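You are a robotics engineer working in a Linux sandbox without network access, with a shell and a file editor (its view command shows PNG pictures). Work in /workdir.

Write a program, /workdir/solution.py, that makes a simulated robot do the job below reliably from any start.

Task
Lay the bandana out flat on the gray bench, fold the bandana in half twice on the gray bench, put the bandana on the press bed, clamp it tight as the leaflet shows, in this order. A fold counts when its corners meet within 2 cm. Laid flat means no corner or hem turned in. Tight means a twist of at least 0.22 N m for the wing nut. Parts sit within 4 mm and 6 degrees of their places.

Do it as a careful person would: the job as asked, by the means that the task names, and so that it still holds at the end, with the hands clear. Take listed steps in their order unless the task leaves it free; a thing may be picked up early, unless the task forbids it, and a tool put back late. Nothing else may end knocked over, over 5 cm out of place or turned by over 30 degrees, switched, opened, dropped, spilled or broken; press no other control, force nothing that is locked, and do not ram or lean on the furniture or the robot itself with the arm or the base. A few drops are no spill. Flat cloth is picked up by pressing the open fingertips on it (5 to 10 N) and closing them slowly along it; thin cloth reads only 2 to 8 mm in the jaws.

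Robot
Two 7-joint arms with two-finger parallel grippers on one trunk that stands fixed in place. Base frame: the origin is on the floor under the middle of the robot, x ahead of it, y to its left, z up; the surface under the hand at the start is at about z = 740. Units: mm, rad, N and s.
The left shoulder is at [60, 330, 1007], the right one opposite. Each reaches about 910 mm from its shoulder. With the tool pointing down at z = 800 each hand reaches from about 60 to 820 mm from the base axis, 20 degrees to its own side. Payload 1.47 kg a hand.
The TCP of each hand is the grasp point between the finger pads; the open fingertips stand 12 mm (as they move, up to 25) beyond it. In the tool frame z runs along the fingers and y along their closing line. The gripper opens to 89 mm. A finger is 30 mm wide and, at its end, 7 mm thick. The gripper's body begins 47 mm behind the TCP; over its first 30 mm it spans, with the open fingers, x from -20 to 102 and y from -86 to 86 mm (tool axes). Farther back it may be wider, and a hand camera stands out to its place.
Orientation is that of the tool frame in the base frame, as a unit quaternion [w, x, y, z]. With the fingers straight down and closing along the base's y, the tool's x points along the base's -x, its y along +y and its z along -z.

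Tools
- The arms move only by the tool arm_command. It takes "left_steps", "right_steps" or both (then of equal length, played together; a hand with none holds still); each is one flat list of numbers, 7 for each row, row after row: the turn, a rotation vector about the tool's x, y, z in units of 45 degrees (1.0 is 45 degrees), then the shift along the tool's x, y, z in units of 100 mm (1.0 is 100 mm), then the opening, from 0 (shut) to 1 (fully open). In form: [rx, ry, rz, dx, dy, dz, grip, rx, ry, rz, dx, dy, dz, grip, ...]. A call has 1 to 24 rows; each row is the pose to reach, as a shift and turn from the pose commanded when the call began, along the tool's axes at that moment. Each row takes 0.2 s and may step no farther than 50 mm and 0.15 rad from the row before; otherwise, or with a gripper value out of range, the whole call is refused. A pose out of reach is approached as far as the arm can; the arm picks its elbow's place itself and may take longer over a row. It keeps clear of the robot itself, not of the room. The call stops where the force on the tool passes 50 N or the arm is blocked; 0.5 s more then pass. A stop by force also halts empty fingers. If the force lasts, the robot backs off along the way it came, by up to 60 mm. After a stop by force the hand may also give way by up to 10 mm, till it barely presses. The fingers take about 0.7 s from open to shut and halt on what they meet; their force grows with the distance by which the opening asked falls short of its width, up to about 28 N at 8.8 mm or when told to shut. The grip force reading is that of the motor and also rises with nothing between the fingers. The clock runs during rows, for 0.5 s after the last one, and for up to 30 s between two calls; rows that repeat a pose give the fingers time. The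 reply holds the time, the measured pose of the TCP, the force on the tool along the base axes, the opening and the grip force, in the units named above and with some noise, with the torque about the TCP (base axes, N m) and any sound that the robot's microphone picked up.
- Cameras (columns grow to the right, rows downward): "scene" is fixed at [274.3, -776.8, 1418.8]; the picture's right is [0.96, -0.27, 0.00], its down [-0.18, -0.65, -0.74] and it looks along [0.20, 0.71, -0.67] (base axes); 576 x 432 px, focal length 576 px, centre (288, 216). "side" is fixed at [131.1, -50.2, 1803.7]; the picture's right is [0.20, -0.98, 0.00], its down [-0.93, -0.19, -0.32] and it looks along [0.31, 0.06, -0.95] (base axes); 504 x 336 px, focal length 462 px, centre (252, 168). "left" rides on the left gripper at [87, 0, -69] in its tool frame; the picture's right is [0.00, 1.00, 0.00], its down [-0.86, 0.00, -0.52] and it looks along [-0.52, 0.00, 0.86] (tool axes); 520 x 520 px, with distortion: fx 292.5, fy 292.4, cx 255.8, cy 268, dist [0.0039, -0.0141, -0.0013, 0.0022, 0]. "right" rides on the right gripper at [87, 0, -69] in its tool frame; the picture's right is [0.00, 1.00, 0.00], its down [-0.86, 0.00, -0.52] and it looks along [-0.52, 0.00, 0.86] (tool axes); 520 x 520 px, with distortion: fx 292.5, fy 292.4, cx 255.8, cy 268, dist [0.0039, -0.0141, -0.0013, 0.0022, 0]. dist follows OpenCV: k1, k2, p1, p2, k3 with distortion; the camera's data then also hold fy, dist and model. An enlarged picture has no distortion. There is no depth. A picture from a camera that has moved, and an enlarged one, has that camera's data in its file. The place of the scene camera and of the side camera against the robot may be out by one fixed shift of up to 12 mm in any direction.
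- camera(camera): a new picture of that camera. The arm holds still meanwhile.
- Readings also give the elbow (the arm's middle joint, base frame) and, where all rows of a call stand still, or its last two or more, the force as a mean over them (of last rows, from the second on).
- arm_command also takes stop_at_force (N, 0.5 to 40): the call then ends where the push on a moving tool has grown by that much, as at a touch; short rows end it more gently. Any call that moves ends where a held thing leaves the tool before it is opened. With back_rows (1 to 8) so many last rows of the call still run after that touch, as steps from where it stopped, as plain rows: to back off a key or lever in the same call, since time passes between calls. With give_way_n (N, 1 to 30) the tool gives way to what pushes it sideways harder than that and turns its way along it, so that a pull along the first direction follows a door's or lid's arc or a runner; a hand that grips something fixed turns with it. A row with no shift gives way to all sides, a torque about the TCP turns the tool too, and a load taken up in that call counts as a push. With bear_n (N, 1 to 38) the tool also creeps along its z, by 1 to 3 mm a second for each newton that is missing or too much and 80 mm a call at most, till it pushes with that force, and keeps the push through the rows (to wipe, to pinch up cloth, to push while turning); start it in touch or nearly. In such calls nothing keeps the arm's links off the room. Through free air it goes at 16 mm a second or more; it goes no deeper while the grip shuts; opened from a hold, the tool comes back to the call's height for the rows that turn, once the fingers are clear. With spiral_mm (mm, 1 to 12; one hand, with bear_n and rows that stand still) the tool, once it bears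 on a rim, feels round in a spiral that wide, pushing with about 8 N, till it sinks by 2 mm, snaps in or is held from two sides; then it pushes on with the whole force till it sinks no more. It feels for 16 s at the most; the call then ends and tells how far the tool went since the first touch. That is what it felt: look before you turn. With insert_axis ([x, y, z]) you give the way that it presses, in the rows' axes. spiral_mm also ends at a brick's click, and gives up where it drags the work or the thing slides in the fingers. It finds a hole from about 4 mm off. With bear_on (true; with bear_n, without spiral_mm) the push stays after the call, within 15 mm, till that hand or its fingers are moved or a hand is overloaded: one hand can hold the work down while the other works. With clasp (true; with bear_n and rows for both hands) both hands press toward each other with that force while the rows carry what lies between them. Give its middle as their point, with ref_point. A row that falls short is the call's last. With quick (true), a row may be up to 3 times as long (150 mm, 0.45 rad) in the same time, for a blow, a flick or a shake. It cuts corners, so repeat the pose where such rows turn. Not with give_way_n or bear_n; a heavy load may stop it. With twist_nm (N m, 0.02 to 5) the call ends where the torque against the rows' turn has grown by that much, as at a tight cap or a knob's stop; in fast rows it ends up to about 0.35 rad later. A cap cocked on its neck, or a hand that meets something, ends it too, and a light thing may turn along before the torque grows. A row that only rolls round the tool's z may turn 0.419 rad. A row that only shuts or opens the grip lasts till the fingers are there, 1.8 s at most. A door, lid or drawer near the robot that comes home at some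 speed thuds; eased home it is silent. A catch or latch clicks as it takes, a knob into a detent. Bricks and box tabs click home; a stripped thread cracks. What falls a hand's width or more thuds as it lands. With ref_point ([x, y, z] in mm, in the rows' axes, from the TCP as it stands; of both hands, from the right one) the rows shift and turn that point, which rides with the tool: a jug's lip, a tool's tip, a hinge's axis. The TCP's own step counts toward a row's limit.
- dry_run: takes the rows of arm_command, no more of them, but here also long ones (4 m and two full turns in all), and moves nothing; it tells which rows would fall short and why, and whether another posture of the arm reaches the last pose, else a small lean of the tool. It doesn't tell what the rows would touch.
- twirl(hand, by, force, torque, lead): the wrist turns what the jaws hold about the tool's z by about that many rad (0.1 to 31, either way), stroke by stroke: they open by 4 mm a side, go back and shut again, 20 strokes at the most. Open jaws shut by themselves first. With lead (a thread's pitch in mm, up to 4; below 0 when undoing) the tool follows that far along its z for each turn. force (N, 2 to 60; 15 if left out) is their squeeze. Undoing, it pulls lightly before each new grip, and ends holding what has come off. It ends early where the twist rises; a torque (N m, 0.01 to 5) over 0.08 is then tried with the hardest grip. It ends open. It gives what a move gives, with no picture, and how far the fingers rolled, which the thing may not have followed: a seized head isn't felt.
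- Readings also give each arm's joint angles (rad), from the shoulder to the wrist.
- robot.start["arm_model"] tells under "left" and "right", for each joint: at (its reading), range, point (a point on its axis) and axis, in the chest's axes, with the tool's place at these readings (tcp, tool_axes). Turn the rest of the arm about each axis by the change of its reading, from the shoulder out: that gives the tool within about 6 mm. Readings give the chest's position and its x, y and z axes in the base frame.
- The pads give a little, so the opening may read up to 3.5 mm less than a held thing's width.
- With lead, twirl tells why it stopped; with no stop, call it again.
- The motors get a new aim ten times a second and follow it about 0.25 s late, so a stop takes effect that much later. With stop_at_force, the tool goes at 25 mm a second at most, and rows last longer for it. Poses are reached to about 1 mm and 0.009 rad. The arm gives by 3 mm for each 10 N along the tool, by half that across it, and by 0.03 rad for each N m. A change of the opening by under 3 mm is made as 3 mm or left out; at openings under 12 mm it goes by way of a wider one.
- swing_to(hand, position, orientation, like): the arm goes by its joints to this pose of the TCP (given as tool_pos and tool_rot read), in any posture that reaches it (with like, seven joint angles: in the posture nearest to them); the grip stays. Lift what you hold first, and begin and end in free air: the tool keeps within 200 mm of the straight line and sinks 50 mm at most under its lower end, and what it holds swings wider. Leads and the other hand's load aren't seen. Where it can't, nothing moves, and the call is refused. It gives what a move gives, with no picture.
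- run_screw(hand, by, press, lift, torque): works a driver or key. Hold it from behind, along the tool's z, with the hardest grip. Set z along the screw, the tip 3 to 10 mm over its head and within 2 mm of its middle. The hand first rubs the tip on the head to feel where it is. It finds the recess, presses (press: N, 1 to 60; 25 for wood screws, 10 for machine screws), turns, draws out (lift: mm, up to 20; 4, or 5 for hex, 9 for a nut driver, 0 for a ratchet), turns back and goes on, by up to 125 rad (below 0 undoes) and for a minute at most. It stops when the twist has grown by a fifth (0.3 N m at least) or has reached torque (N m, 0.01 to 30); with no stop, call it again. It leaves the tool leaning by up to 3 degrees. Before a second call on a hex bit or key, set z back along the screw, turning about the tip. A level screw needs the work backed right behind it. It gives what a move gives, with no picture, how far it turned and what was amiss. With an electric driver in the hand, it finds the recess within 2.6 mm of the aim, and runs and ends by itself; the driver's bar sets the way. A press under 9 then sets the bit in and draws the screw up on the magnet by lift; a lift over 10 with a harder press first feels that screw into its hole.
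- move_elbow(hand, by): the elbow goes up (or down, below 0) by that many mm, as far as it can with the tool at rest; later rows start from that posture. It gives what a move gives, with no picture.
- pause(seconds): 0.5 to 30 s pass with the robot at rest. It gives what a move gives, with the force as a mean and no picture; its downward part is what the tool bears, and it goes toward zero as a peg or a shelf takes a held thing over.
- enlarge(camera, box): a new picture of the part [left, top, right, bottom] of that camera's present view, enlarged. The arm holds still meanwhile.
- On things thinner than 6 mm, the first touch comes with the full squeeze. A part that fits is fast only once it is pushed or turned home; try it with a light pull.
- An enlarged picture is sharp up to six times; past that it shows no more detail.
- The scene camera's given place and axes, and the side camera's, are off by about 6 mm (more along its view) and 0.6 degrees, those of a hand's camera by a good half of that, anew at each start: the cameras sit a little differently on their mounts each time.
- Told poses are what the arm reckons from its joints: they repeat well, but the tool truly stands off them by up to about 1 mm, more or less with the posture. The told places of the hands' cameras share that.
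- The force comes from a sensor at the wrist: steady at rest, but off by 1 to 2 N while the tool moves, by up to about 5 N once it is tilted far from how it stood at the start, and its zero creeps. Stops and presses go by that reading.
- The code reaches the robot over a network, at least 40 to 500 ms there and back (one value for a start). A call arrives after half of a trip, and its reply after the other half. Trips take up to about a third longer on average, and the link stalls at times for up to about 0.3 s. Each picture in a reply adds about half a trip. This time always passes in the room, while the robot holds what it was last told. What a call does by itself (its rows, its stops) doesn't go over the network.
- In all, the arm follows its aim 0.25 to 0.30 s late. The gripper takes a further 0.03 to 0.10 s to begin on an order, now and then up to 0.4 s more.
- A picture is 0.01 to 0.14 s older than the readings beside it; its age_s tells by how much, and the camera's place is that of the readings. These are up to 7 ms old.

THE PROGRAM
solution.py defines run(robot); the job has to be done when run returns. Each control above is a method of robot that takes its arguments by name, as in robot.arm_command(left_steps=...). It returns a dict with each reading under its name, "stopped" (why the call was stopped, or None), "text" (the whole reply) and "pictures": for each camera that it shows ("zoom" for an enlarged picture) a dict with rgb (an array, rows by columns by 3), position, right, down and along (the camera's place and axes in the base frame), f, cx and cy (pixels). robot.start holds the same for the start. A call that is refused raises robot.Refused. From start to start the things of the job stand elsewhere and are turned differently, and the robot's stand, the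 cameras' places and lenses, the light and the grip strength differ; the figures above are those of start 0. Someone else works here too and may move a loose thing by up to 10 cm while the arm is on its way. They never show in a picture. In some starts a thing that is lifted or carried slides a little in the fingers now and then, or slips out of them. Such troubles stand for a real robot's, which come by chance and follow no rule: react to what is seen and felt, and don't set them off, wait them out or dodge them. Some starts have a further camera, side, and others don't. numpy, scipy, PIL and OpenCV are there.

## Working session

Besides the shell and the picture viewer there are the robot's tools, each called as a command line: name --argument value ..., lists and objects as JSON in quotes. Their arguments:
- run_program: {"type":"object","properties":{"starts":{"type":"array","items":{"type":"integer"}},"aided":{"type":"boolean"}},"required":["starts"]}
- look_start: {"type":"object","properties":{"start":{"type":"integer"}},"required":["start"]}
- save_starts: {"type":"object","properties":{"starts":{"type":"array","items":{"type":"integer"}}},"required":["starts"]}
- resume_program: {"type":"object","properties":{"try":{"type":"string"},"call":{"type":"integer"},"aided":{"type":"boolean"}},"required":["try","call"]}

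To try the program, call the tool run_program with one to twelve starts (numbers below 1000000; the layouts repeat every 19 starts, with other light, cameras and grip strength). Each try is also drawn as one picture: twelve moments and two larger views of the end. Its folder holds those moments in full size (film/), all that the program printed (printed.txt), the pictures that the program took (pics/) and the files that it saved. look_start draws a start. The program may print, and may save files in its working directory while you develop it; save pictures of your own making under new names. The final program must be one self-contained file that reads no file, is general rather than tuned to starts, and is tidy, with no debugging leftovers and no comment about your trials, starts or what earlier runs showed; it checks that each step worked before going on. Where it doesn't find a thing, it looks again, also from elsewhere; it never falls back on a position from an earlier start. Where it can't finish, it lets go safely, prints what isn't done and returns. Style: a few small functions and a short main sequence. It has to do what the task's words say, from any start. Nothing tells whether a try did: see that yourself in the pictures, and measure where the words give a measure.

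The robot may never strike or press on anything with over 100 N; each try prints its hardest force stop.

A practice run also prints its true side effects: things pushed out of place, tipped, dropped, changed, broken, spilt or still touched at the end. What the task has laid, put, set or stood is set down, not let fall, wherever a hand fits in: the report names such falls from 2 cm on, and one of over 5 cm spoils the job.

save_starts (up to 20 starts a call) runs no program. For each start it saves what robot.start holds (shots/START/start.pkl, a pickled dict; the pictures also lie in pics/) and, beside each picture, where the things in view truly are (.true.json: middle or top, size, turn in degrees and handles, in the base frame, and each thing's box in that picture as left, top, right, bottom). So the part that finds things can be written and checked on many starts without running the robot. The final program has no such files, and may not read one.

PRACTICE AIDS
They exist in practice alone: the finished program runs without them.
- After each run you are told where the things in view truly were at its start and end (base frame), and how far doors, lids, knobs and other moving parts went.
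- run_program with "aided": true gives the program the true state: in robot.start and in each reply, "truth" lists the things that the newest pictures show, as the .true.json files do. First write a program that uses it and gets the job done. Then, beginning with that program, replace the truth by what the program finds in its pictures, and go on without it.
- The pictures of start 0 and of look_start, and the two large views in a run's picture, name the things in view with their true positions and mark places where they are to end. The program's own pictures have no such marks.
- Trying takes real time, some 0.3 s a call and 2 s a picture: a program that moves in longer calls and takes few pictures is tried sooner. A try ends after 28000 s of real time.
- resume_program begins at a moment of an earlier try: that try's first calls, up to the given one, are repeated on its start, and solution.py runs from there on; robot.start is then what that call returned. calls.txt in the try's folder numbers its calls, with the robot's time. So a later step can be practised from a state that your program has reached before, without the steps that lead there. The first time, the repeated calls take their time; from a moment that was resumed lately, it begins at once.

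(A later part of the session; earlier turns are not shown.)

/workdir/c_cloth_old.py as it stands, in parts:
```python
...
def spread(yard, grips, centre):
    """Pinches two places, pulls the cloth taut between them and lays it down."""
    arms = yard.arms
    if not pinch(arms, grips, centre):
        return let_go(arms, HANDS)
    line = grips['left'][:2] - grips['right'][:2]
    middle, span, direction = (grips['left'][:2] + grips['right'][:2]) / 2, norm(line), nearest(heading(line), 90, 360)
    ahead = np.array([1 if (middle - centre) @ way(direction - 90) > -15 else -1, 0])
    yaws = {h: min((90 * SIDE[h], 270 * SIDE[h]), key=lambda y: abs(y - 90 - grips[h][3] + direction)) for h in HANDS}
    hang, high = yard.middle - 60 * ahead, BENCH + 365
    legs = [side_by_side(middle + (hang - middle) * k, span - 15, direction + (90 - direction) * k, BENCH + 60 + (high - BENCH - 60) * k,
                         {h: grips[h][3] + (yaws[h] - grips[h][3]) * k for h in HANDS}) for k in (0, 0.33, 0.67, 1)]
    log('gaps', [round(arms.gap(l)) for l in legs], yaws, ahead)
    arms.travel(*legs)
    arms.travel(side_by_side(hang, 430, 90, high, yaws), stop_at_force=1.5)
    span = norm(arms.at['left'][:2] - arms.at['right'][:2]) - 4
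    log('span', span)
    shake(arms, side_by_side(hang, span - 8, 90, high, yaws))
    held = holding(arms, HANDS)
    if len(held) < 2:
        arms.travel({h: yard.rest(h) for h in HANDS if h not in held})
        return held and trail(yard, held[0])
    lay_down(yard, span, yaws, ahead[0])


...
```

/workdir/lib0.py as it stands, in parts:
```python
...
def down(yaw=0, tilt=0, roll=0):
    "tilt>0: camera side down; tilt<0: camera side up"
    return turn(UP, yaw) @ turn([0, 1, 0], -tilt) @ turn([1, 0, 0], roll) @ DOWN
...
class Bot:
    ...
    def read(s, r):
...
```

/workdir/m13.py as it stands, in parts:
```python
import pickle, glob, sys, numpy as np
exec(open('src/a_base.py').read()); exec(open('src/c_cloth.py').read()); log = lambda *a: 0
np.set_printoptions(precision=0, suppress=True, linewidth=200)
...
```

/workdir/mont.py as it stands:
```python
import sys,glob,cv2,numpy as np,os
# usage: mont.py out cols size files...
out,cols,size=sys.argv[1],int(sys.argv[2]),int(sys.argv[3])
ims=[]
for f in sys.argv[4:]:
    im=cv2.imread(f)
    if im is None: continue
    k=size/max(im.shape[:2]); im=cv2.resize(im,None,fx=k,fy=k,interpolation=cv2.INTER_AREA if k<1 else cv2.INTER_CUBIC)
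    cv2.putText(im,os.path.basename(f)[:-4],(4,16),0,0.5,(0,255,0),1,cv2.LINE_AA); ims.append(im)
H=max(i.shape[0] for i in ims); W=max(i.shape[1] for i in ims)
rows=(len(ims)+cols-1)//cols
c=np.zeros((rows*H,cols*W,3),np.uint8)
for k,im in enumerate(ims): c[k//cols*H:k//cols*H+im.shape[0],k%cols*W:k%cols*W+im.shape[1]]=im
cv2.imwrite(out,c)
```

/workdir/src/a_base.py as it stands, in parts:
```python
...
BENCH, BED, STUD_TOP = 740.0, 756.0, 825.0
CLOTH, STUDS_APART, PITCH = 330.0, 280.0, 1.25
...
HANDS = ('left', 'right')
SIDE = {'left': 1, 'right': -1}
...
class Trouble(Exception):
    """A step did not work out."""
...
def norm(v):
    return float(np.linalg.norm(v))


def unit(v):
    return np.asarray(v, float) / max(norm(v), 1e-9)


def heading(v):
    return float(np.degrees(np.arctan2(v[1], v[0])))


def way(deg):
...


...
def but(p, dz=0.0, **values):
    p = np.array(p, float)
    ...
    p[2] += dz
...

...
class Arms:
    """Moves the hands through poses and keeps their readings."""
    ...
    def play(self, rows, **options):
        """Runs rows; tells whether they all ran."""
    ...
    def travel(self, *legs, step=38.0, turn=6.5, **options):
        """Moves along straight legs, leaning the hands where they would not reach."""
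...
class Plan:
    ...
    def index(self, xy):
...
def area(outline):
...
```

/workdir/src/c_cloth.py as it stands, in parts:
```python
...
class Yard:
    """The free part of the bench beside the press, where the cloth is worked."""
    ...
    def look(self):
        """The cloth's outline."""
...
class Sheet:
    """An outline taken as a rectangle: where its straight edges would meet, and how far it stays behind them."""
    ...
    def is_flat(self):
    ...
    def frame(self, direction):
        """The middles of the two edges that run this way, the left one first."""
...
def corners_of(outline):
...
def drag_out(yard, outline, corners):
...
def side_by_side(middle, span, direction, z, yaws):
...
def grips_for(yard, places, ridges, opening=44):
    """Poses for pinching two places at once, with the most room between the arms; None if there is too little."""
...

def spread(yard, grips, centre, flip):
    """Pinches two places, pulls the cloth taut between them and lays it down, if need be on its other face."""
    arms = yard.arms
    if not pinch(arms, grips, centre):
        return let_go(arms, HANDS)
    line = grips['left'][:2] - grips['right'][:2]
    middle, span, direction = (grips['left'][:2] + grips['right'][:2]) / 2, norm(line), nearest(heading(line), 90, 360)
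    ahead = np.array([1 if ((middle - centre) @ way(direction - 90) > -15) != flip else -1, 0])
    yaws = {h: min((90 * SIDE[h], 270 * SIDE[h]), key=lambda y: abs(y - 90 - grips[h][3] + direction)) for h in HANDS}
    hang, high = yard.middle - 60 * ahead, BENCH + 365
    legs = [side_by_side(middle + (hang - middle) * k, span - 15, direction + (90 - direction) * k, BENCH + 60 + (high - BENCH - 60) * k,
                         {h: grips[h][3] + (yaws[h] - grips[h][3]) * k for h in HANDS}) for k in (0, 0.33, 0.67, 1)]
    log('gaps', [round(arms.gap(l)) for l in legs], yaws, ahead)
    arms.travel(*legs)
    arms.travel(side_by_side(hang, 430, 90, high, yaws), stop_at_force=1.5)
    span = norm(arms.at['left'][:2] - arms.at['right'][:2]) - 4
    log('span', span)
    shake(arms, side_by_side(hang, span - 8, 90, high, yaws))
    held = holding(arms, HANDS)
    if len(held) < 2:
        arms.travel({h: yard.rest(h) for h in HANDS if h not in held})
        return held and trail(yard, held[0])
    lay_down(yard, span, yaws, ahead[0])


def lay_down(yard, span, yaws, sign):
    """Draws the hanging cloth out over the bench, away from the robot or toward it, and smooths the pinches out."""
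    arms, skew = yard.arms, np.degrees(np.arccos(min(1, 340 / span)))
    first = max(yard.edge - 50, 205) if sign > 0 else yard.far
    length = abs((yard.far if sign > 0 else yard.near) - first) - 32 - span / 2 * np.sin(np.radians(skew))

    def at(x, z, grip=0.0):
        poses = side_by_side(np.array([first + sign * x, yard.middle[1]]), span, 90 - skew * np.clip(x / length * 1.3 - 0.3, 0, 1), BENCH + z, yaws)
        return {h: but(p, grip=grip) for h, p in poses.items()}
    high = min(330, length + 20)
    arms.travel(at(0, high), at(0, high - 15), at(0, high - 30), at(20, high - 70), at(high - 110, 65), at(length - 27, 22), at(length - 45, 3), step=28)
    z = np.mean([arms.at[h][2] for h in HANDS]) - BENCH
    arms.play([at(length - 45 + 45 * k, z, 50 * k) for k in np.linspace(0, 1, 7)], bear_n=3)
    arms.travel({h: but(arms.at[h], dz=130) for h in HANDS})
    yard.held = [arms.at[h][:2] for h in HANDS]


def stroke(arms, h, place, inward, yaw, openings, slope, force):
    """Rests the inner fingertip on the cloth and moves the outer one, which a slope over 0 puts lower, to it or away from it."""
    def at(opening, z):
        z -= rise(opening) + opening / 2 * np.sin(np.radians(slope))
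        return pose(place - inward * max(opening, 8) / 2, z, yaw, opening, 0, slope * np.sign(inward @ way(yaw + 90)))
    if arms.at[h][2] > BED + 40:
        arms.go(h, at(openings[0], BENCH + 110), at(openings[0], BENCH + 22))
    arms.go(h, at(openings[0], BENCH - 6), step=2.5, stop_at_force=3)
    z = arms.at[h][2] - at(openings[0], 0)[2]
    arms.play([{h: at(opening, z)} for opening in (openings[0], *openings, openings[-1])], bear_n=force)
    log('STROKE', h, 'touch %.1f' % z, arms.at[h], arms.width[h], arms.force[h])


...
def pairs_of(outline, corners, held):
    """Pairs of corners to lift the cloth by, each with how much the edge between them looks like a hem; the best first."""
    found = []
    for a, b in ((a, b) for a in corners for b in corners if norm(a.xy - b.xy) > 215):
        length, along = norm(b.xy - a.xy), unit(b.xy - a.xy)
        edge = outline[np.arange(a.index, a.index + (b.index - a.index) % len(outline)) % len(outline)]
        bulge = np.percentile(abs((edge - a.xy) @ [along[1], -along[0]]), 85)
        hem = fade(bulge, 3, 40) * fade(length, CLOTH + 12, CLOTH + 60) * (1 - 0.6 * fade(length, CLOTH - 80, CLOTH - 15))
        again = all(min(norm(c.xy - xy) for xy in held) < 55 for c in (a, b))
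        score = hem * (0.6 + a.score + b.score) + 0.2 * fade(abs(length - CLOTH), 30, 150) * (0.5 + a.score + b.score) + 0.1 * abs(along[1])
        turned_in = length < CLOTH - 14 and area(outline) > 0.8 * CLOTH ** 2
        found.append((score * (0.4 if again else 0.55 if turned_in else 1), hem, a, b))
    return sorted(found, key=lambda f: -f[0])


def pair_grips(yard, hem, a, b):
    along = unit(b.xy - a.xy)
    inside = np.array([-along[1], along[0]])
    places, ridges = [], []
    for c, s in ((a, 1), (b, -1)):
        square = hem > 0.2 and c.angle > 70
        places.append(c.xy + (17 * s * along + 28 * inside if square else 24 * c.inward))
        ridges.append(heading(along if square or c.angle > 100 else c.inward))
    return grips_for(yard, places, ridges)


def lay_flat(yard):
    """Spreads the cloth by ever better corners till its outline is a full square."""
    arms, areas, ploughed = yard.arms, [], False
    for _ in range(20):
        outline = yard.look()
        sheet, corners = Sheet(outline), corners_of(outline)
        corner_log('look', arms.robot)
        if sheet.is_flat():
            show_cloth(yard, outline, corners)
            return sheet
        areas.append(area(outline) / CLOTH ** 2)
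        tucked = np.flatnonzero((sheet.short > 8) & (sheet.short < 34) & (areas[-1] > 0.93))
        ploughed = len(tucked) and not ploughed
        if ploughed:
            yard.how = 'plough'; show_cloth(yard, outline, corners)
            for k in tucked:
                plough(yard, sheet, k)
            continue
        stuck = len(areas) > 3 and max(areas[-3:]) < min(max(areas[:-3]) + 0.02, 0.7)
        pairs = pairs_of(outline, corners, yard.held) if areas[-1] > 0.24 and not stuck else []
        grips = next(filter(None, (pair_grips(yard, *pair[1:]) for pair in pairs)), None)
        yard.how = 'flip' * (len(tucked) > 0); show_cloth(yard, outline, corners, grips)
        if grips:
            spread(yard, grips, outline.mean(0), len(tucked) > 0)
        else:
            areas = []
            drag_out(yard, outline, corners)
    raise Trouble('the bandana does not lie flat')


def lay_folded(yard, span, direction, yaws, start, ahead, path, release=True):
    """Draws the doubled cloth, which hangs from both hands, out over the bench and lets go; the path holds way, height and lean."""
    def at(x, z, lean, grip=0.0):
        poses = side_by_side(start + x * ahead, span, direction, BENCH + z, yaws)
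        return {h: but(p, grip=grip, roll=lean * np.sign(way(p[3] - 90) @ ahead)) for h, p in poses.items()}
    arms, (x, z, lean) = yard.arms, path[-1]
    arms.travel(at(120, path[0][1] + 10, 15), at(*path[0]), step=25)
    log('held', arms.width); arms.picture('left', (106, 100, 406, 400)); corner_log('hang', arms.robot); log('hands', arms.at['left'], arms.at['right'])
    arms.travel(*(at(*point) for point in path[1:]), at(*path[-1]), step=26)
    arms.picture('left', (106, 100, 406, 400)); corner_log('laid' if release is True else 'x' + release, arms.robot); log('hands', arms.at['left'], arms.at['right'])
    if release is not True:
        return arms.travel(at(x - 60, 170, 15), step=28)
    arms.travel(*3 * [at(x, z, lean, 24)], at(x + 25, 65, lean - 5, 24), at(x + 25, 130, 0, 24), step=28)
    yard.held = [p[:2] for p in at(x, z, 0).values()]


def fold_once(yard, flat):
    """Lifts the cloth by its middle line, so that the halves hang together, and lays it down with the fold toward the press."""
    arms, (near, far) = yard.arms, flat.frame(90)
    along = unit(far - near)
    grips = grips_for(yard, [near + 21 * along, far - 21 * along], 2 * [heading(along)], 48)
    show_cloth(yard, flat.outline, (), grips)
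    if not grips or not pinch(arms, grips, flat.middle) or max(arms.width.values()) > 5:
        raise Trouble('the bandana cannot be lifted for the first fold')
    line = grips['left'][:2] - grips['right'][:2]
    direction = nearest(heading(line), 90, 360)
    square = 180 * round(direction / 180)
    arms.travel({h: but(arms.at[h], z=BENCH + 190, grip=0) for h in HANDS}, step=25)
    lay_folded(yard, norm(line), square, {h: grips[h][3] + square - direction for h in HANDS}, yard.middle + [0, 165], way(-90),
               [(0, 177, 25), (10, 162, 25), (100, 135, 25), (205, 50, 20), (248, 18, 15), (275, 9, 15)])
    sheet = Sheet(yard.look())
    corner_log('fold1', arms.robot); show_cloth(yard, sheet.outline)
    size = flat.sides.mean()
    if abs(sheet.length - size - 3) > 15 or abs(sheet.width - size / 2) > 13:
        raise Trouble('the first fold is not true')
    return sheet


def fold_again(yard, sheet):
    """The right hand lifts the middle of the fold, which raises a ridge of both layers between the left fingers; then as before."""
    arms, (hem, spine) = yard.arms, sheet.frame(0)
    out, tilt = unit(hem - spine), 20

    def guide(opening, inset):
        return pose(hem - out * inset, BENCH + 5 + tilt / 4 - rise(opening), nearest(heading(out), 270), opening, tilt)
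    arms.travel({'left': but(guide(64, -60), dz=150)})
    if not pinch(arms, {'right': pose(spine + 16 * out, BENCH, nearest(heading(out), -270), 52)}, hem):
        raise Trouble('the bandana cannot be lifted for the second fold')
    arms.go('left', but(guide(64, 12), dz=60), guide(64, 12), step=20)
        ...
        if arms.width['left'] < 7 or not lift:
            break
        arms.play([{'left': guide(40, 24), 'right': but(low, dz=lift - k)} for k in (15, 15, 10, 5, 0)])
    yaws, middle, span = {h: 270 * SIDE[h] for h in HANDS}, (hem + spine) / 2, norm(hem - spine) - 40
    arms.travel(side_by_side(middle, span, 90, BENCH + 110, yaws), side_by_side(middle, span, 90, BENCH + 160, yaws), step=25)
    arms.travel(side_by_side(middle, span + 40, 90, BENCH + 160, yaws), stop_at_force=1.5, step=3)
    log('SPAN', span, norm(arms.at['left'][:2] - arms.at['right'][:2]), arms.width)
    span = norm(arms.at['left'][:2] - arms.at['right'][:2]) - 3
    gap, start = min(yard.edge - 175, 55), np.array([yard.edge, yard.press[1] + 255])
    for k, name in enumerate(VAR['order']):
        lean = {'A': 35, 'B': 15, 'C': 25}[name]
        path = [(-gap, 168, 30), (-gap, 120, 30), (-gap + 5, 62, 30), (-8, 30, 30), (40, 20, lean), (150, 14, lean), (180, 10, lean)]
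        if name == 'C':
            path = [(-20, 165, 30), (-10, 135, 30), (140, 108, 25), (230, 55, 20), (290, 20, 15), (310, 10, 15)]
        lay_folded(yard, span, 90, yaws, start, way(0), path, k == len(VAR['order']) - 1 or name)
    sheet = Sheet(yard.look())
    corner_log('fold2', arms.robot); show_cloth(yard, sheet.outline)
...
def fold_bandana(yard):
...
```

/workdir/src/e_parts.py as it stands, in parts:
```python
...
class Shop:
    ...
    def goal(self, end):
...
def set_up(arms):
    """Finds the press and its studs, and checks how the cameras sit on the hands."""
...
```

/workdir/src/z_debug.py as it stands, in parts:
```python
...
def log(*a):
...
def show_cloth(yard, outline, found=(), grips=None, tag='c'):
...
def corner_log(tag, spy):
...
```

View /workdir/v/a.png

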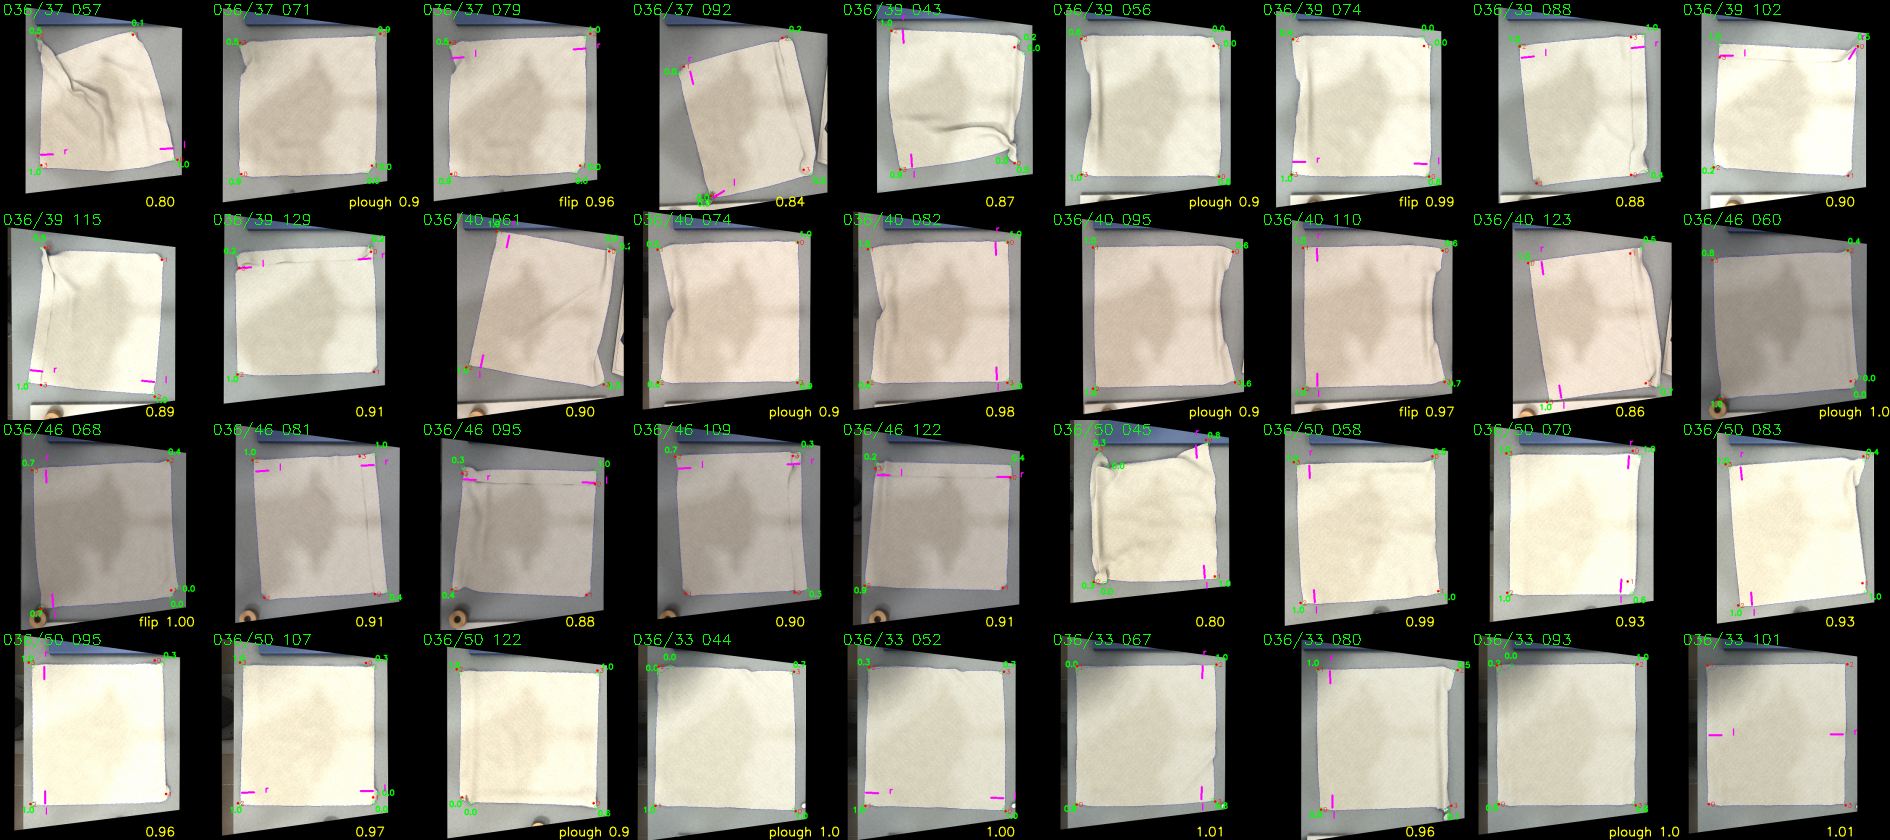

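```bash
cd /workdir; for s in 32 34 35 36 38 43; do echo $s; grep -E '^CORNERS (fold1|shut|hang|x.|laid|fold2)|^hands|^RESULT' runs/036_start$s/log.txt | sed -n '/CORNERS fold1/,$p' | sed -E 's/ top .*//; s/CORNERS //' | awk '/^hands/{ if (n++ < 2) print; next} {print}' | cut -c1-135; done; fs=""; for s in 32 34 35 36 38 43; do d=runs/036_start$s; n=$(grep -B1 -E '^CORNERS (hang|shut|x.|laid)' $d/log.txt | grep pic | tail -n +3 | head -5 | cut -d' ' -f1); c=0; for k in $n; do fs="$fs $d/p$(printf %03d $k).png"; c=$((c+1)); done; while [ $c -lt 6 ]; do fs="$fs $(ls -v $d/c*.png | tail -1)"; c=$((c+1)); done; done; python3 mont.py v/a.png 6 280 $fs
```

```text
32
fold1 [[344, 67, 744], [658, 47, 741], [681, 66, 741], [351, 67, 745]] d01 315 d23 330 d03 7 d12 30 max 337
RESULT {'left': 4.3, 'right': 3.5} [ 0.3 -0.1  0.5]
shut [[391, 32, 742], [603, 12, 741], [625, 30, 741], [398, 32, 745]] d01 213 d23 227 d03 8 d12 28 max 234
hang [[216, 63, 796], [238, 31, 801], [244, 61, 787], [216, 62, 807]] d01 39 d23 34 d03 11 d12 34 max 39
hands [253.8  46.1 908.2 270.    0.  -30.    0. ] [ 253.8 -101.4  906.9 -270.1    0.    30.     0. ]
xA [[375, 70, 745], [386, 45, 743], [379, 69, 741], [383, 68, 747]] d01 27 d23 7 d03 8 d12 25 max 27
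hands [488.7  45.8 750.4 270.    0.  -34.9   0. ] [ 488.9 -101.5  750.3 -270.     0.1   34.9    0. ]
hang [[266, 67, 791], [278, 42, 799], [293, 64, 785], [264, 67, 803]] d01 29 d23 34 d03 12 d12 30 max 34
xC [[506, 70, 746], [521, 47, 743], [512, 68, 741], [512, 66, 749]] d01 28 d23 8 d03 8 d12 23 max 28
hang [[226, 67, 794], [240, 43, 805], [247, 61, 787], [225, 66, 806]] d01 30 d23 29 d03 12 d12 26 max 30
xB [[376, 71, 745], [390, 46, 743], [380, 67, 744], [383, 67, 748]] d01 29 d23 5 d03 9 d12 23 max 29
hang [[229, 67, 793], [243, 42, 805], [250, 60, 787], [228, 66, 806]] d01 31 d23 30 d03 13 d12 26 max 31
laid [[375, 71, 746], [387, 47, 743], [377, 68, 743], [384, 69, 748]] d01 27 d23 9 d03 9 d12 23 max 27
fold2 [[373, 71, 746], [386, 47, 743], [376, 68, 744], [382, 69, 748]] d01 27 d23 7 d03 9 d12 23 max 27
34
fold1 [[626, 61, 745], [293, 55, 741], [292, 62, 743], [624, 61, 747]] d01 333 d23 332 d03 3 d12 7 max 334
RESULT {'left': 0.0, 'right': 2.9} [-0.7  0.4 -0.6]
shut [[585, 21, 751], [356, 29, 741], [358, 33, 743], [569, 23, 747]] d01 229 d23 211 d03 17 d12 5 max 229
hang [[222, -42, 725], [221, -38, 729], [222, -38, 737], [250, -69, 744]] d01 6 d23 42 d03 43 d12 8 max 45
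hands [216.4  49.8 908.  270.1   0.  -30.    0. ] [ 216.5 -115.8  908.  -270.1    0.    30.     0. ]
xA [[279, -13, 741], [292, 10, 743], [303, 18, 744], [295, -15, 741]] d01 26 d23 34 d03 16 d12 14 max 39
hands [451.6  49.8 750.  270.    0.  -35.    0. ] [ 451.6 -115.9  750.  -270.    -0.    34.9    0. ]
hang [[233, -37, 722], [243, -37, 725], [250, -35, 732], [249, -49, 736]] d01 10 d23 15 d03 24 d12 10 max 24
35
fold1 [[256, 115, 741], [582, 106, 758], [594, 111, 741], [259, 114, 741]] d01 327 d23 335 d03 3 d12 21 max 338
RESULT {'left': 11.2, 'right': 3.1} [-0.2  0.3  0. ]
shut [[297, 70, 742], [544, 53, 756], [559, 50, 741], [301, 70, 741]] d01 248 d23 259 d03 4 d12 21 max 263
RESULT {'left': 1.9, 'right': 3.1} [ 0.1  0.  -0.2]
shut [[329, 73, 741], [526, 54, 756], [539, 52, 741], [333, 73, 741]] d01 198 d23 207 d03 4 d12 20 max 211
hang [[178, 120, 805], [233, 86, 827], [198, 109, 801], [191, 100, 810]] d01 68 d23 15 d03 24 d12 49 max 68
hands [174.9  98.2 908.1 269.9  -0.1 -30.1   0. ] [ 174.8  -56.7  907.2 -270.    -0.1   30.     0. ]
xA [[280, 125, 741], [316, 114, 741], [295, 114, 741], [305, 120, 741]] d01 38 d23 12 d03 25 d12 21 max 38
hands [393.   98.1 750.5 270.   -0.1 -35.    0. ] [ 393.2  -56.4  750.4 -270.     0.1   34.9    0. ]
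hang [[167, 122, 799], [231, 90, 823], [185, 111, 802], [181, 110, 813]] d01 75 d23 12 d03 23 d12 55 max 75
xB [[263, 115, 741], [320, 112, 741], [301, 115, 741], [305, 119, 741]] d01 57 d23 6 d03 42 d12 19 max 57
hang [[186, 119, 794], [244, 92, 817], [202, 107, 797], [200, 105, 806]] d01 68 d23 9 d03 23 d12 49 max 68
xC [[401, 120, 741], [463, 95, 740], [433, 117, 741], [435, 120, 741]] d01 67 d23 4 d03 34 d12 37 max 67
hang [[168, 121, 796], [219, 82, 824], [187, 109, 800], [184, 106, 810]] d01 70 d23 11 d03 26 d12 48 max 70
laid [[276, 121, 741], [316, 112, 741], [299, 116, 741], [303, 117, 741]] d01 41 d23 4 d03 27 d12 17 max 41
fold2 [[279, 121, 741], [316, 113, 741], [298, 116, 741], [302, 118, 741]] d01 38 d23 4 d03 23 d12 18 max 38
36
fold1 [[344, 66, 742], [350, 62, 741], [685, 61, 741], [676, 67, 751]] d01 7 d23 15 d03 332 d12 335 max 341
RESULT {'left': 3.2, 'right': 3.2} [-0.1  0.   0.1]
shut [[398, 40, 742], [403, 36, 741], [610, 40, 741], [603, 43, 751]] d01 6 d23 13 d03 205 d12 207 max 212
hang [[216, 77, 812], [225, 66, 802], [225, 65, 796], [242, 69, 811]] d01 17 d23 23 d03 27 d12 6 max 27
hands [249.9  47.9 907.4 270.   -0.1 -29.9   0. ] [ 249.3 -102.2  906.4 -270.2    0.2   29.6    0. ]
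xB [[383, 77, 742], [382, 71, 742], [380, 71, 741], [397, 73, 741]] d01 6 d23 17 d03 15 d12 2 max 17
hands [485.2  47.7 749.5 269.9  -0.1 -15.    0. ] [ 484.9 -102.7  748.8 -270.     0.    15.1    0. ]
hang [[250, 74, 809], [258, 65, 799], [258, 65, 794], [280, 66, 807]] d01 16 d23 26 d03 31 d12 5 max 31
xC [[512, 80, 742], [508, 72, 742], [508, 74, 741], [532, 78, 741]] d01 9 d23 24 d03 20 d12 2 max 25
hang [[216, 74, 811], [221, 63, 801], [220, 62, 796], [241, 66, 809]] d01 16 d23 25 d03 26 d12 5 max 26
xA [[384, 79, 743], [383, 73, 743], [380, 73, 742], [393, 74, 741]] d01 6 d23 13 d03 10 d12 3 max 13
hang [[211, 73, 814], [215, 63, 804], [215, 62, 799], [235, 65, 811]] d01 15 d23 24 d03 25 d12 5 max 25
laid [[383, 77, 743], [383, 72, 742], [380, 72, 741], [395, 70, 741]] d01 5 d23 15 d03 14 d12 3 max 15
fold2 [[380, 77, 743], [380, 72, 742], [377, 72, 741], [392, 71, 741]] d01 5 d23 15 d03 14 d12 3 max 15
38
fold1 [[603, 14, 741], [588, 15, 742], [262, 13, 741], [265, 11, 741]] d01 15 d23 4 d03 338 d12 326 max 341
RESULT {'left': 2.8, 'right': 2.8} [0.1 0.1 0.4]
shut [[545, -14, 742], [527, -12, 741], [314, -18, 741], [312, -24, 741]] d01 18 d23 6 d03 233 d12 213 max 233
hang [[147, 20, 792], [154, 17, 814], [145, 34, 820], [145, 14, 793]] d01 23 d23 34 d03 6 d12 20 max 34
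hands [174.9  -3.6 910.3 269.8   0.1 -30.2   0. ] [ 174.7 -152.9  906.9 -270.     0.    29.9    0. ]
xB [[276, 29, 741], [305, 26, 741], [268, 26, 741], [273, 22, 741]] d01 29 d23 6 d03 8 d12 37 max 37
hands [382.   -4.2 749.5 270.    0.  -15.1   0. ] [ 382.1 -152.4  751.4 -269.9   -0.    15.     0. ]
hang [[160, 23, 789], [168, 18, 809], [142, 33, 817], [153, 18, 793]] d01 22 d23 30 d03 9 d12 31 max 35
xC [[403, 28, 741], [434, 25, 741], [414, 33, 743], [404, 23, 742]] d01 31 d23 14 d03 5 d12 22 max 31
hang [[159, 24, 792], [169, 18, 812], [153, 35, 818], [156, 19, 796]] d01 23 d23 27 d03 7 d12 24 max 29
xA [[266, 25, 741], [292, 21, 741], [269, 26, 742], [267, 19, 742]] d01 26 d23 7 d03 6 d12 24 max 26
hang [[154, 23, 792], [166, 17, 811], [148, 34, 817], [148, 20, 798]] d01 23 d23 24 d03 9 d12 25 max 28
laid [[273, 29, 741], [305, 26, 741], [268, 27, 741], [274, 23, 742]] d01 32 d23 7 d03 6 d12 37 max 37
fold2 [[268, 27, 741], [300, 26, 741], [263, 25, 741], [268, 22, 742]] d01 32 d23 6 d03 5 d12 37 max 37
43
fold1 [[263, 160, 741], [595, 161, 741], [602, 165, 741], [268, 162, 743]] d01 332 d23 334 d03 6 d12 8 max 339
RESULT {'left': 3.2, 'right': 3.2} [ 0.5  0.  -0.2]
shut [[313, 111, 741], [542, 117, 741], [547, 122, 741], [318, 114, 743]] d01 229 d23 229 d03 6 d12 7 max 234
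hang [[153, 154, 789], [174, 154, 790], [180, 172, 794], [150, 153, 804]] d01 21 d23 37 d03 15 d12 19 max 37
hands [174.9 143.5 908.4 269.9  -0.  -30.    0. ] [ 174.9   -4.7  906.9 -270.    -0.    29.9    0. ]
xA [[270, 151, 743], [286, 166, 742], [285, 172, 741], [278, 147, 744]] d01 22 d23 26 d03 9 d12 6 max 26
hands [389.9 143.  750.4 270.    0.1 -35.1   0. ] [ 390.    -5.4  750.  -270.1   -0.    34.9    0. ]
hang [[172, 149, 785], [175, 160, 792], [177, 164, 789], [174, 149, 798]] d01 13 d23 18 d03 13 d12 5 max 18
xC [[405, 153, 743], [417, 166, 742], [416, 171, 741], [409, 151, 744]] d01 18 d23 21 d03 5 d12 5 max 21
hang [[157, 148, 788], [163, 159, 794], [163, 163, 791], [158, 151, 801]] d01 14 d23 16 d03 13 d12 5 max 16
xB [[273, 153, 743], [290, 167, 742], [288, 172, 741], [279, 149, 744]] d01 22 d23 25 d03 7 d12 5 max 25
hang [[152, 147, 788], [154, 159, 794], [154, 161, 792], [152, 149, 801]] d01 14 d23 15 d03 13 d12 3 max 15
laid [[270, 152, 743], [285, 165, 742], [282, 169, 741], [279, 151, 744]] d01 20 d23 18 d03 9 d12 5 max 21
fold2 [[269, 152, 743], [283, 165, 742], [280, 169, 741], [278, 151, 744]] d01 19 d23 18 d03 9 d12 5 max 20
```

View /workdir/v/a.png

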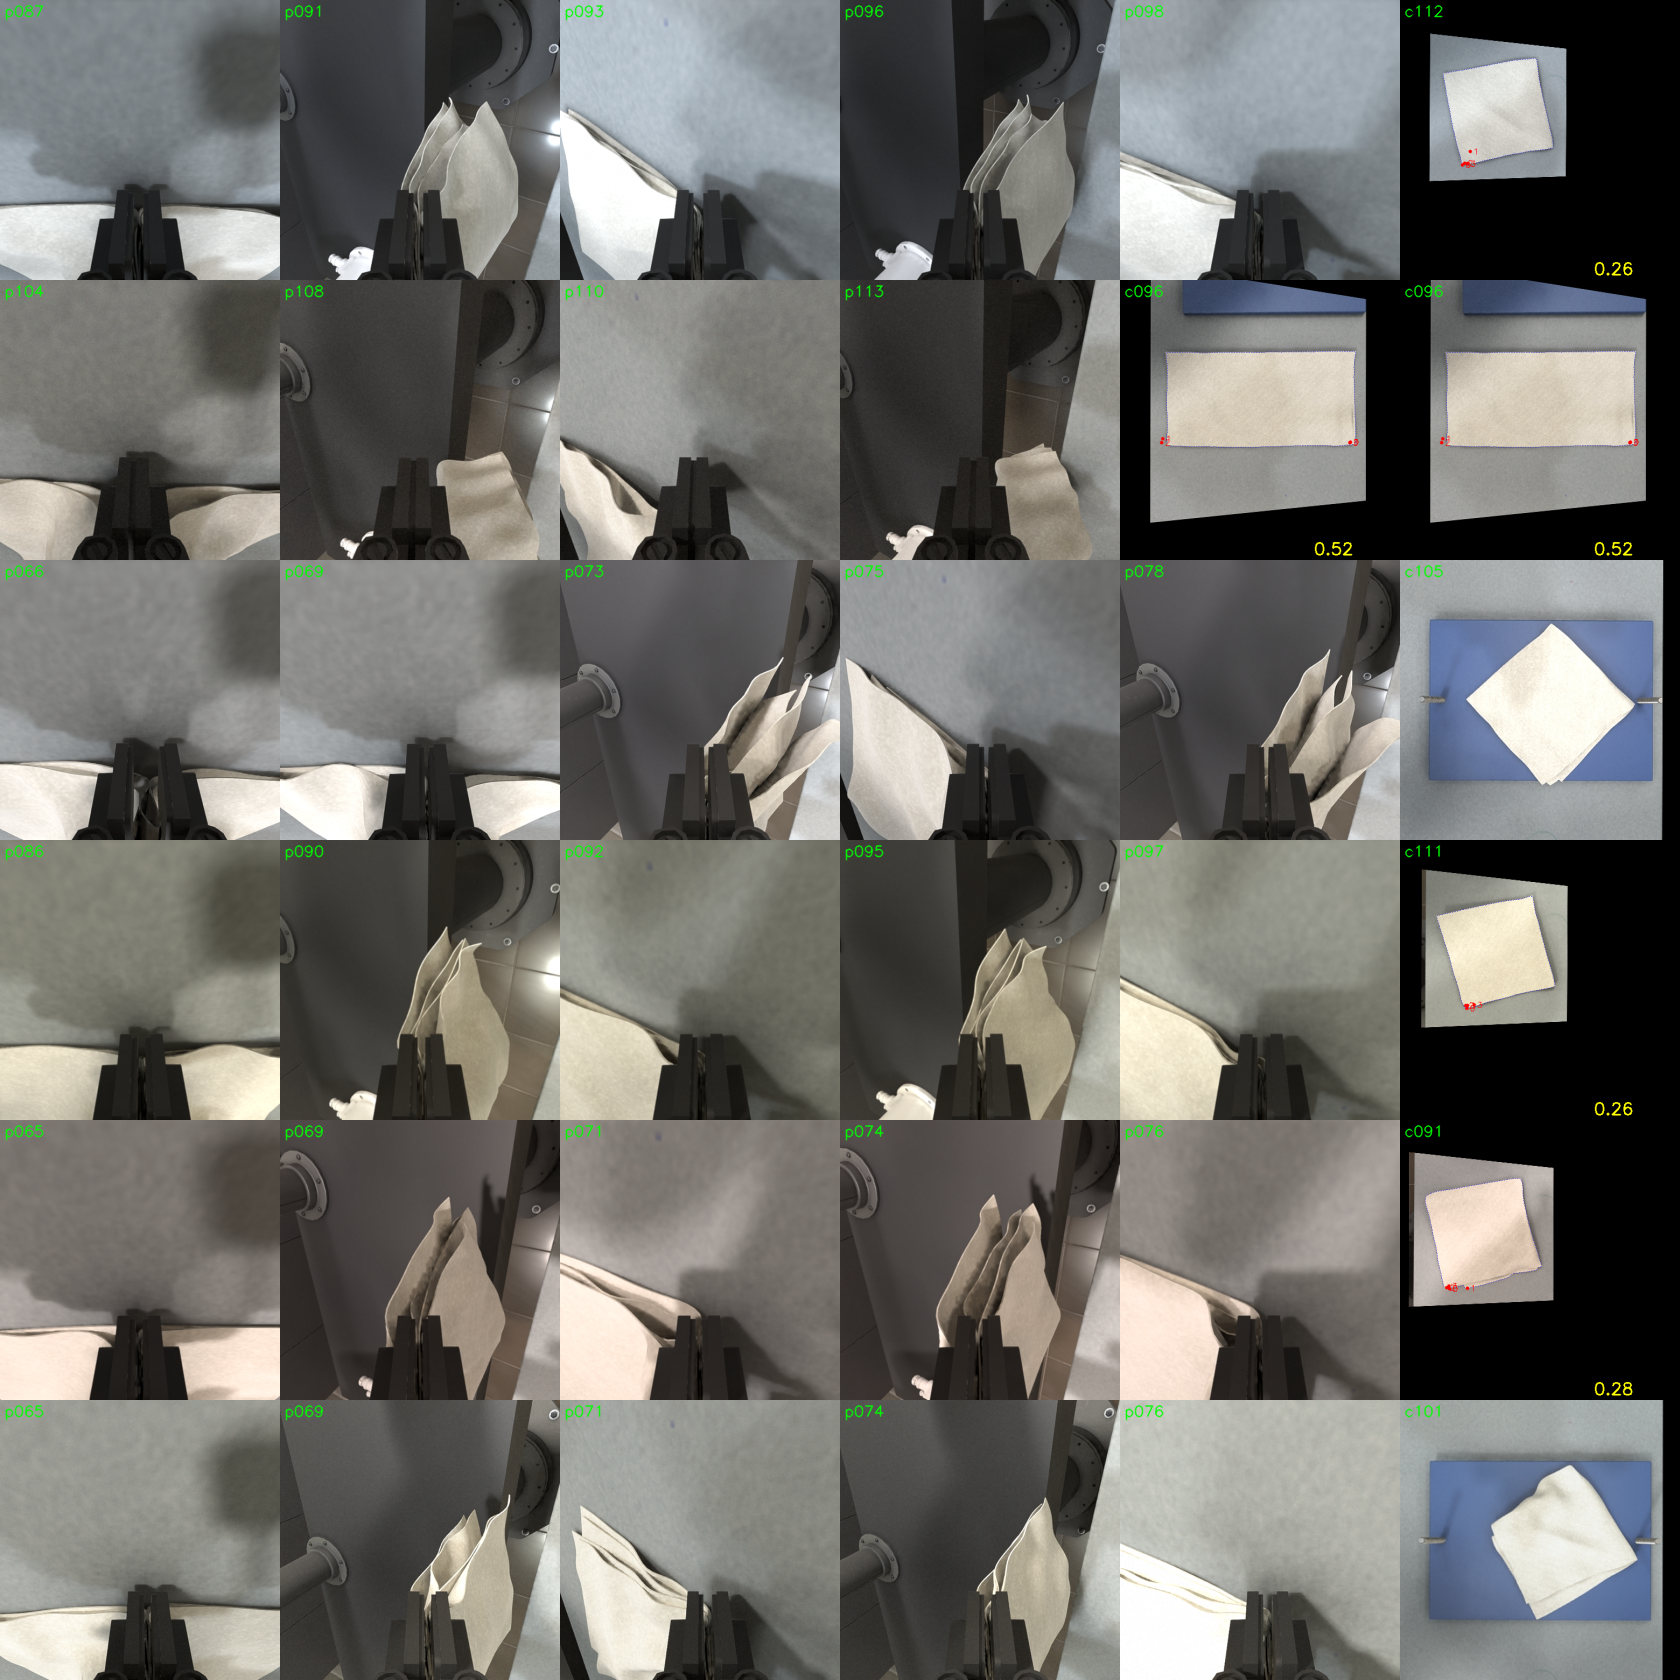

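```bash
cd /workdir
python3 - <<'E'
s=open('src/c_cloth.py').read()
s=s.replace('''def spread(yard, grips, centre, flip):
    """Pinches two places, pulls the cloth taut between them and lays it down, if need be on its other face."""''','''def spread(yard, grips, centre, crosswise):
    """Pinches two places, pulls the cloth taut between them and lays it down."""''')
s=s.replace("[1 if ((middle - centre) @ way(direction - 90) > -15) != flip else -1, 0]","[1 if (middle - centre) @ way(direction - 90) > -15 else -1, 0]")
s=s.replace("yaws = {h: min((90 * SIDE[h], 270 * SIDE[h]), key=lambda y: abs(y - 90 - grips[h][3] + direction)) for h in HANDS}",
"yaws = {h: SIDE[h] * min([180] if crosswise else [90, 270], key=lambda y: abs(SIDE[h] * y - 90 - grips[h][3] + direction)) for h in HANDS}")
s=s.replace("lay_down(yard, span, yaws, ahead[0])","lay_down(yard, span, yaws, ahead[0], crosswise)")
a=s.index('def lay_down'); b=s.index('def stroke')
s=s[:a]+'''def lay_down(yard, span, yaws, sign, crosswise):
    """Draws the hanging cloth out over the bench, away from the robot or toward it, and smooths the pinches out."""
    arms, skew = yard.arms, np.degrees(np.arccos(min(1, 340 / span)))
    first = max(yard.edge - 50, 205) if sign > 0 else yard.far
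    length = abs((yard.far if sign > 0 else yard.near) - first) - 32 - span / 2 * np.sin(np.radians(skew))

    def at(x, z, grip=0.0, lean=0.0):
        poses = side_by_side(np.array([first + sign * x, yard.middle[1]]), span + grip * crosswise, 90 - skew * np.clip(x / length * 1.3 - 0.3, 0, 1), BENCH + z, yaws)
        return {h: but(p, grip=grip, roll=lean * sign * way(p[3] + 90)[0], tilt=lean * min(sign * way(p[3])[0], 0)) for h, p in poses.items()}
    high, lean = min(330, length + 20), VAR['P'] == 1
    end = [at(length - 22, 20, 0, 15), at(length - 10, 5, 0, 15)] if crosswise else [at(length - 27, 22, 0, 28 * lean), at(length - 45, 4, 0, 28 * lean), at(length - 45, 3)]
    arms.travel(at(0, high), at(0, high - 15), at(0, high - 30), at(20, high - 70), at(high - 110, 65), *end, step=28)
    z = np.mean([arms.at[h][2] for h in HANDS]) - BENCH
    arms.play([at(length - 10, z, 52 * k, 15) if crosswise else at(length - 45 + 45 * k, z, 50 * k) for k in np.linspace(0, 1, 7)], bear_n=3)
    arms.travel({h: but(arms.at[h], dz=130) for h in HANDS})
    yard.held = [arms.at[h][:2] for h in HANDS]
    log('LAID', VAR['P'], crosswise, sign, round(span))


'''+s[b:]
a=s.index('def pair_grips'); b=s.index('def lay_folded')
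s=s[:a]+'''def pair_grips(yard, hem, a, b):
    along = unit(b.xy - a.xy)
    inside = np.array([-along[1], along[0]])
    if VAR['P'] == 2 and hem > 0.4 and min(a.angle, b.angle) > 70:
        grips = grips_for(yard, [a.xy + 28 * along + 17 * inside, b.xy - 28 * along + 17 * inside], 2 * [heading(inside)])
        if grips:
            return grips, True
    places, ridges = [], []
    for c, s in ((a, 1), (b, -1)):
        square = hem > 0.2 and c.angle > 70
        places.append(c.xy + (17 * s * along + 28 * inside if square else 24 * c.inward))
        ridges.append(heading(along if square or c.angle > 100 else c.inward))
    grips = grips_for(yard, places, ridges)
    return grips and (grips, False)


def lay_flat(yard):
    """Spreads the cloth by ever better corners till its outline is a full square."""
    arms, areas, ploughed = yard.arms, [], False
    for _ in range(20):
        outline = yard.look()
        sheet, corners = Sheet(outline), corners_of(outline)
        corner_log('look', arms.robot); log('FLAT', sheet.is_flat())
        if sheet.is_flat() and sum(a > 0.8 for a in areas) >= 3:
            show_cloth(yard, outline, corners)
            return sheet
        areas.append(area(outline) / CLOTH ** 2)
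        stuck = len(areas) > 3 and max(areas[-3:]) < min(max(areas[:-3]) + 0.02, 0.7)
        pairs = pairs_of(outline, corners, yard.held) if areas[-1] > 0.24 and not stuck else []
        grips = next(filter(None, (pair_grips(yard, *pair[1:]) for pair in pairs)), None)
        yard.how = 'P%d' % VAR['P'] + 'F' * int(sheet.is_flat()); show_cloth(yard, outline, corners, grips and grips[0])
        if grips:
            spread(yard, grips[0], outline.mean(0), grips[1])
        else:
            areas = []
            drag_out(yard, outline, corners)
    raise Trouble('the bandana does not lie flat')


'''+s[b:]
s=s.replace("""        turned_in = length < CLOTH - 14 and area(outline) > 0.8 * CLOTH ** 2
        found.append((score * (0.4 if again else 0.55 if turned_in else 1), hem, a, b))""","""        opposite = all(min(norm(c.xy - xy) for xy in held) > 200 for c in (a, b)) and area(outline) > 0.8 * CLOTH ** 2
        found.append((score * (0.4 if again else 1.5 if opposite else 1), hem, a, b))""")
a=s.index("    gap, start = min(yard.edge - 175"); b=s.index("    sheet = Sheet(yard.look())\n    corner_log('fold2'")
s=s[:a]+'''    gap = min(yard.edge - 175, 55)
    lay_folded(yard, span, 90, yaws, np.array([yard.edge, yard.press[1] + 255]), way(0),
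               [(-gap, 168, 30), (-gap, 120, 30), (5 - gap, 62, 30), (-8, 30, 30), (40, 20, 35), (150, 14, 35), (175, 10, 35)])
'''+s[b:]
s=s.replace("arms, (hem, spine) = yard.arms, sheet.frame(0)","arms, (hem, spine) = yard.arms, np.array(sheet.frame(0)) - [2, 0]")
open('src/c_cloth.py','w').write(s)
E
cat > e.py <<'E'
CAP = 2900; VAR = {}
def job(robot):
    arms = Arms(robot); n = SEEDS.index(min(SEEDS, key=lambda p: norm(np.array(p) - robot.start['left_tool_pos']))) if SEEDS else 0
    VAR.update(P=n % 3); log('VAR', n, VAR)
    shop = set_up(arms)
    fold_bandana(Yard(arms, shop.goal(None)))
E
grep -h "^1 " runs/036_start*/log.txt | head -3; ls runs/036_start32 | grep -v '^[pc][0-9]'; head -3 runs/036_start32/calls.txt | cut -c1-300; grep -h VAR runs/036_*/log.txt runs/035_*/log.txt | tr '\n' ' '
```

```text
1 swing 4.0 5s  l[420.6, 300.5, 1075.1] F[-0.2, 0.1, 0.1] T0.01 w88.8 q[-0.4  0.   0.1] e1298 
1 swing 3.9 7s  l[419.8, 300.2, 1074.9] F[0.6, -0.1, 0.4] T0.0 w88.8 q[-0.4 -0.   0.1] e1296 
1 swing 3.9 7s  l[420.3, 300.1, 1074.9] F[-0.3, -0.1, 0.0] T0.0 w88.7 q[-0.4 -0.   0.1] e1298 
calls.txt
film
film.png
log.txt
pics
printed.txt
solution.py
1 4.0 s swing_to
2 7.8 s swing_to
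3 9.1 s arm_command
VAR 10805 {'order': 'ACBA'} VAR 10185 {'order': 'ABCA'} VAR 10910 {'order': 'ACBA'}     lay_folded(yard, span, 90, yaws, start, way(0), path, k == len(VAR['order']) - 1 or name) VAR 10089 {'order': 'ABCA'} VAR 10405 {'order': 'BCAB'} VAR 9925 {'order': 'BCAB'} VAR 10903 {'order': 'BCAB'} VAR 10198 {'order': 'BCAB'} VAR 10013 {'order': 'ACBA'} VAR 10106 {'order': 'ACBA'} VAR 10802 {'order': 'ACBA'} VAR 10458 {'order': 'ABCA'} VAR 3 {'tilt': 20} VAR 10 {'tilt': 0} VAR 8 {'tilt': 20} VAR 18 {'tilt': 20} VAR 4 {'tilt': 0} VAR 16 {'tilt': 0} VAR 16 {'tilt': 0} VAR 12 {'tilt': 20} VAR 8 {'tilt': 20} VAR 2 {'tilt': 20} VAR 1 {'tilt': 0} VAR 2 {'tilt': 20} 
```

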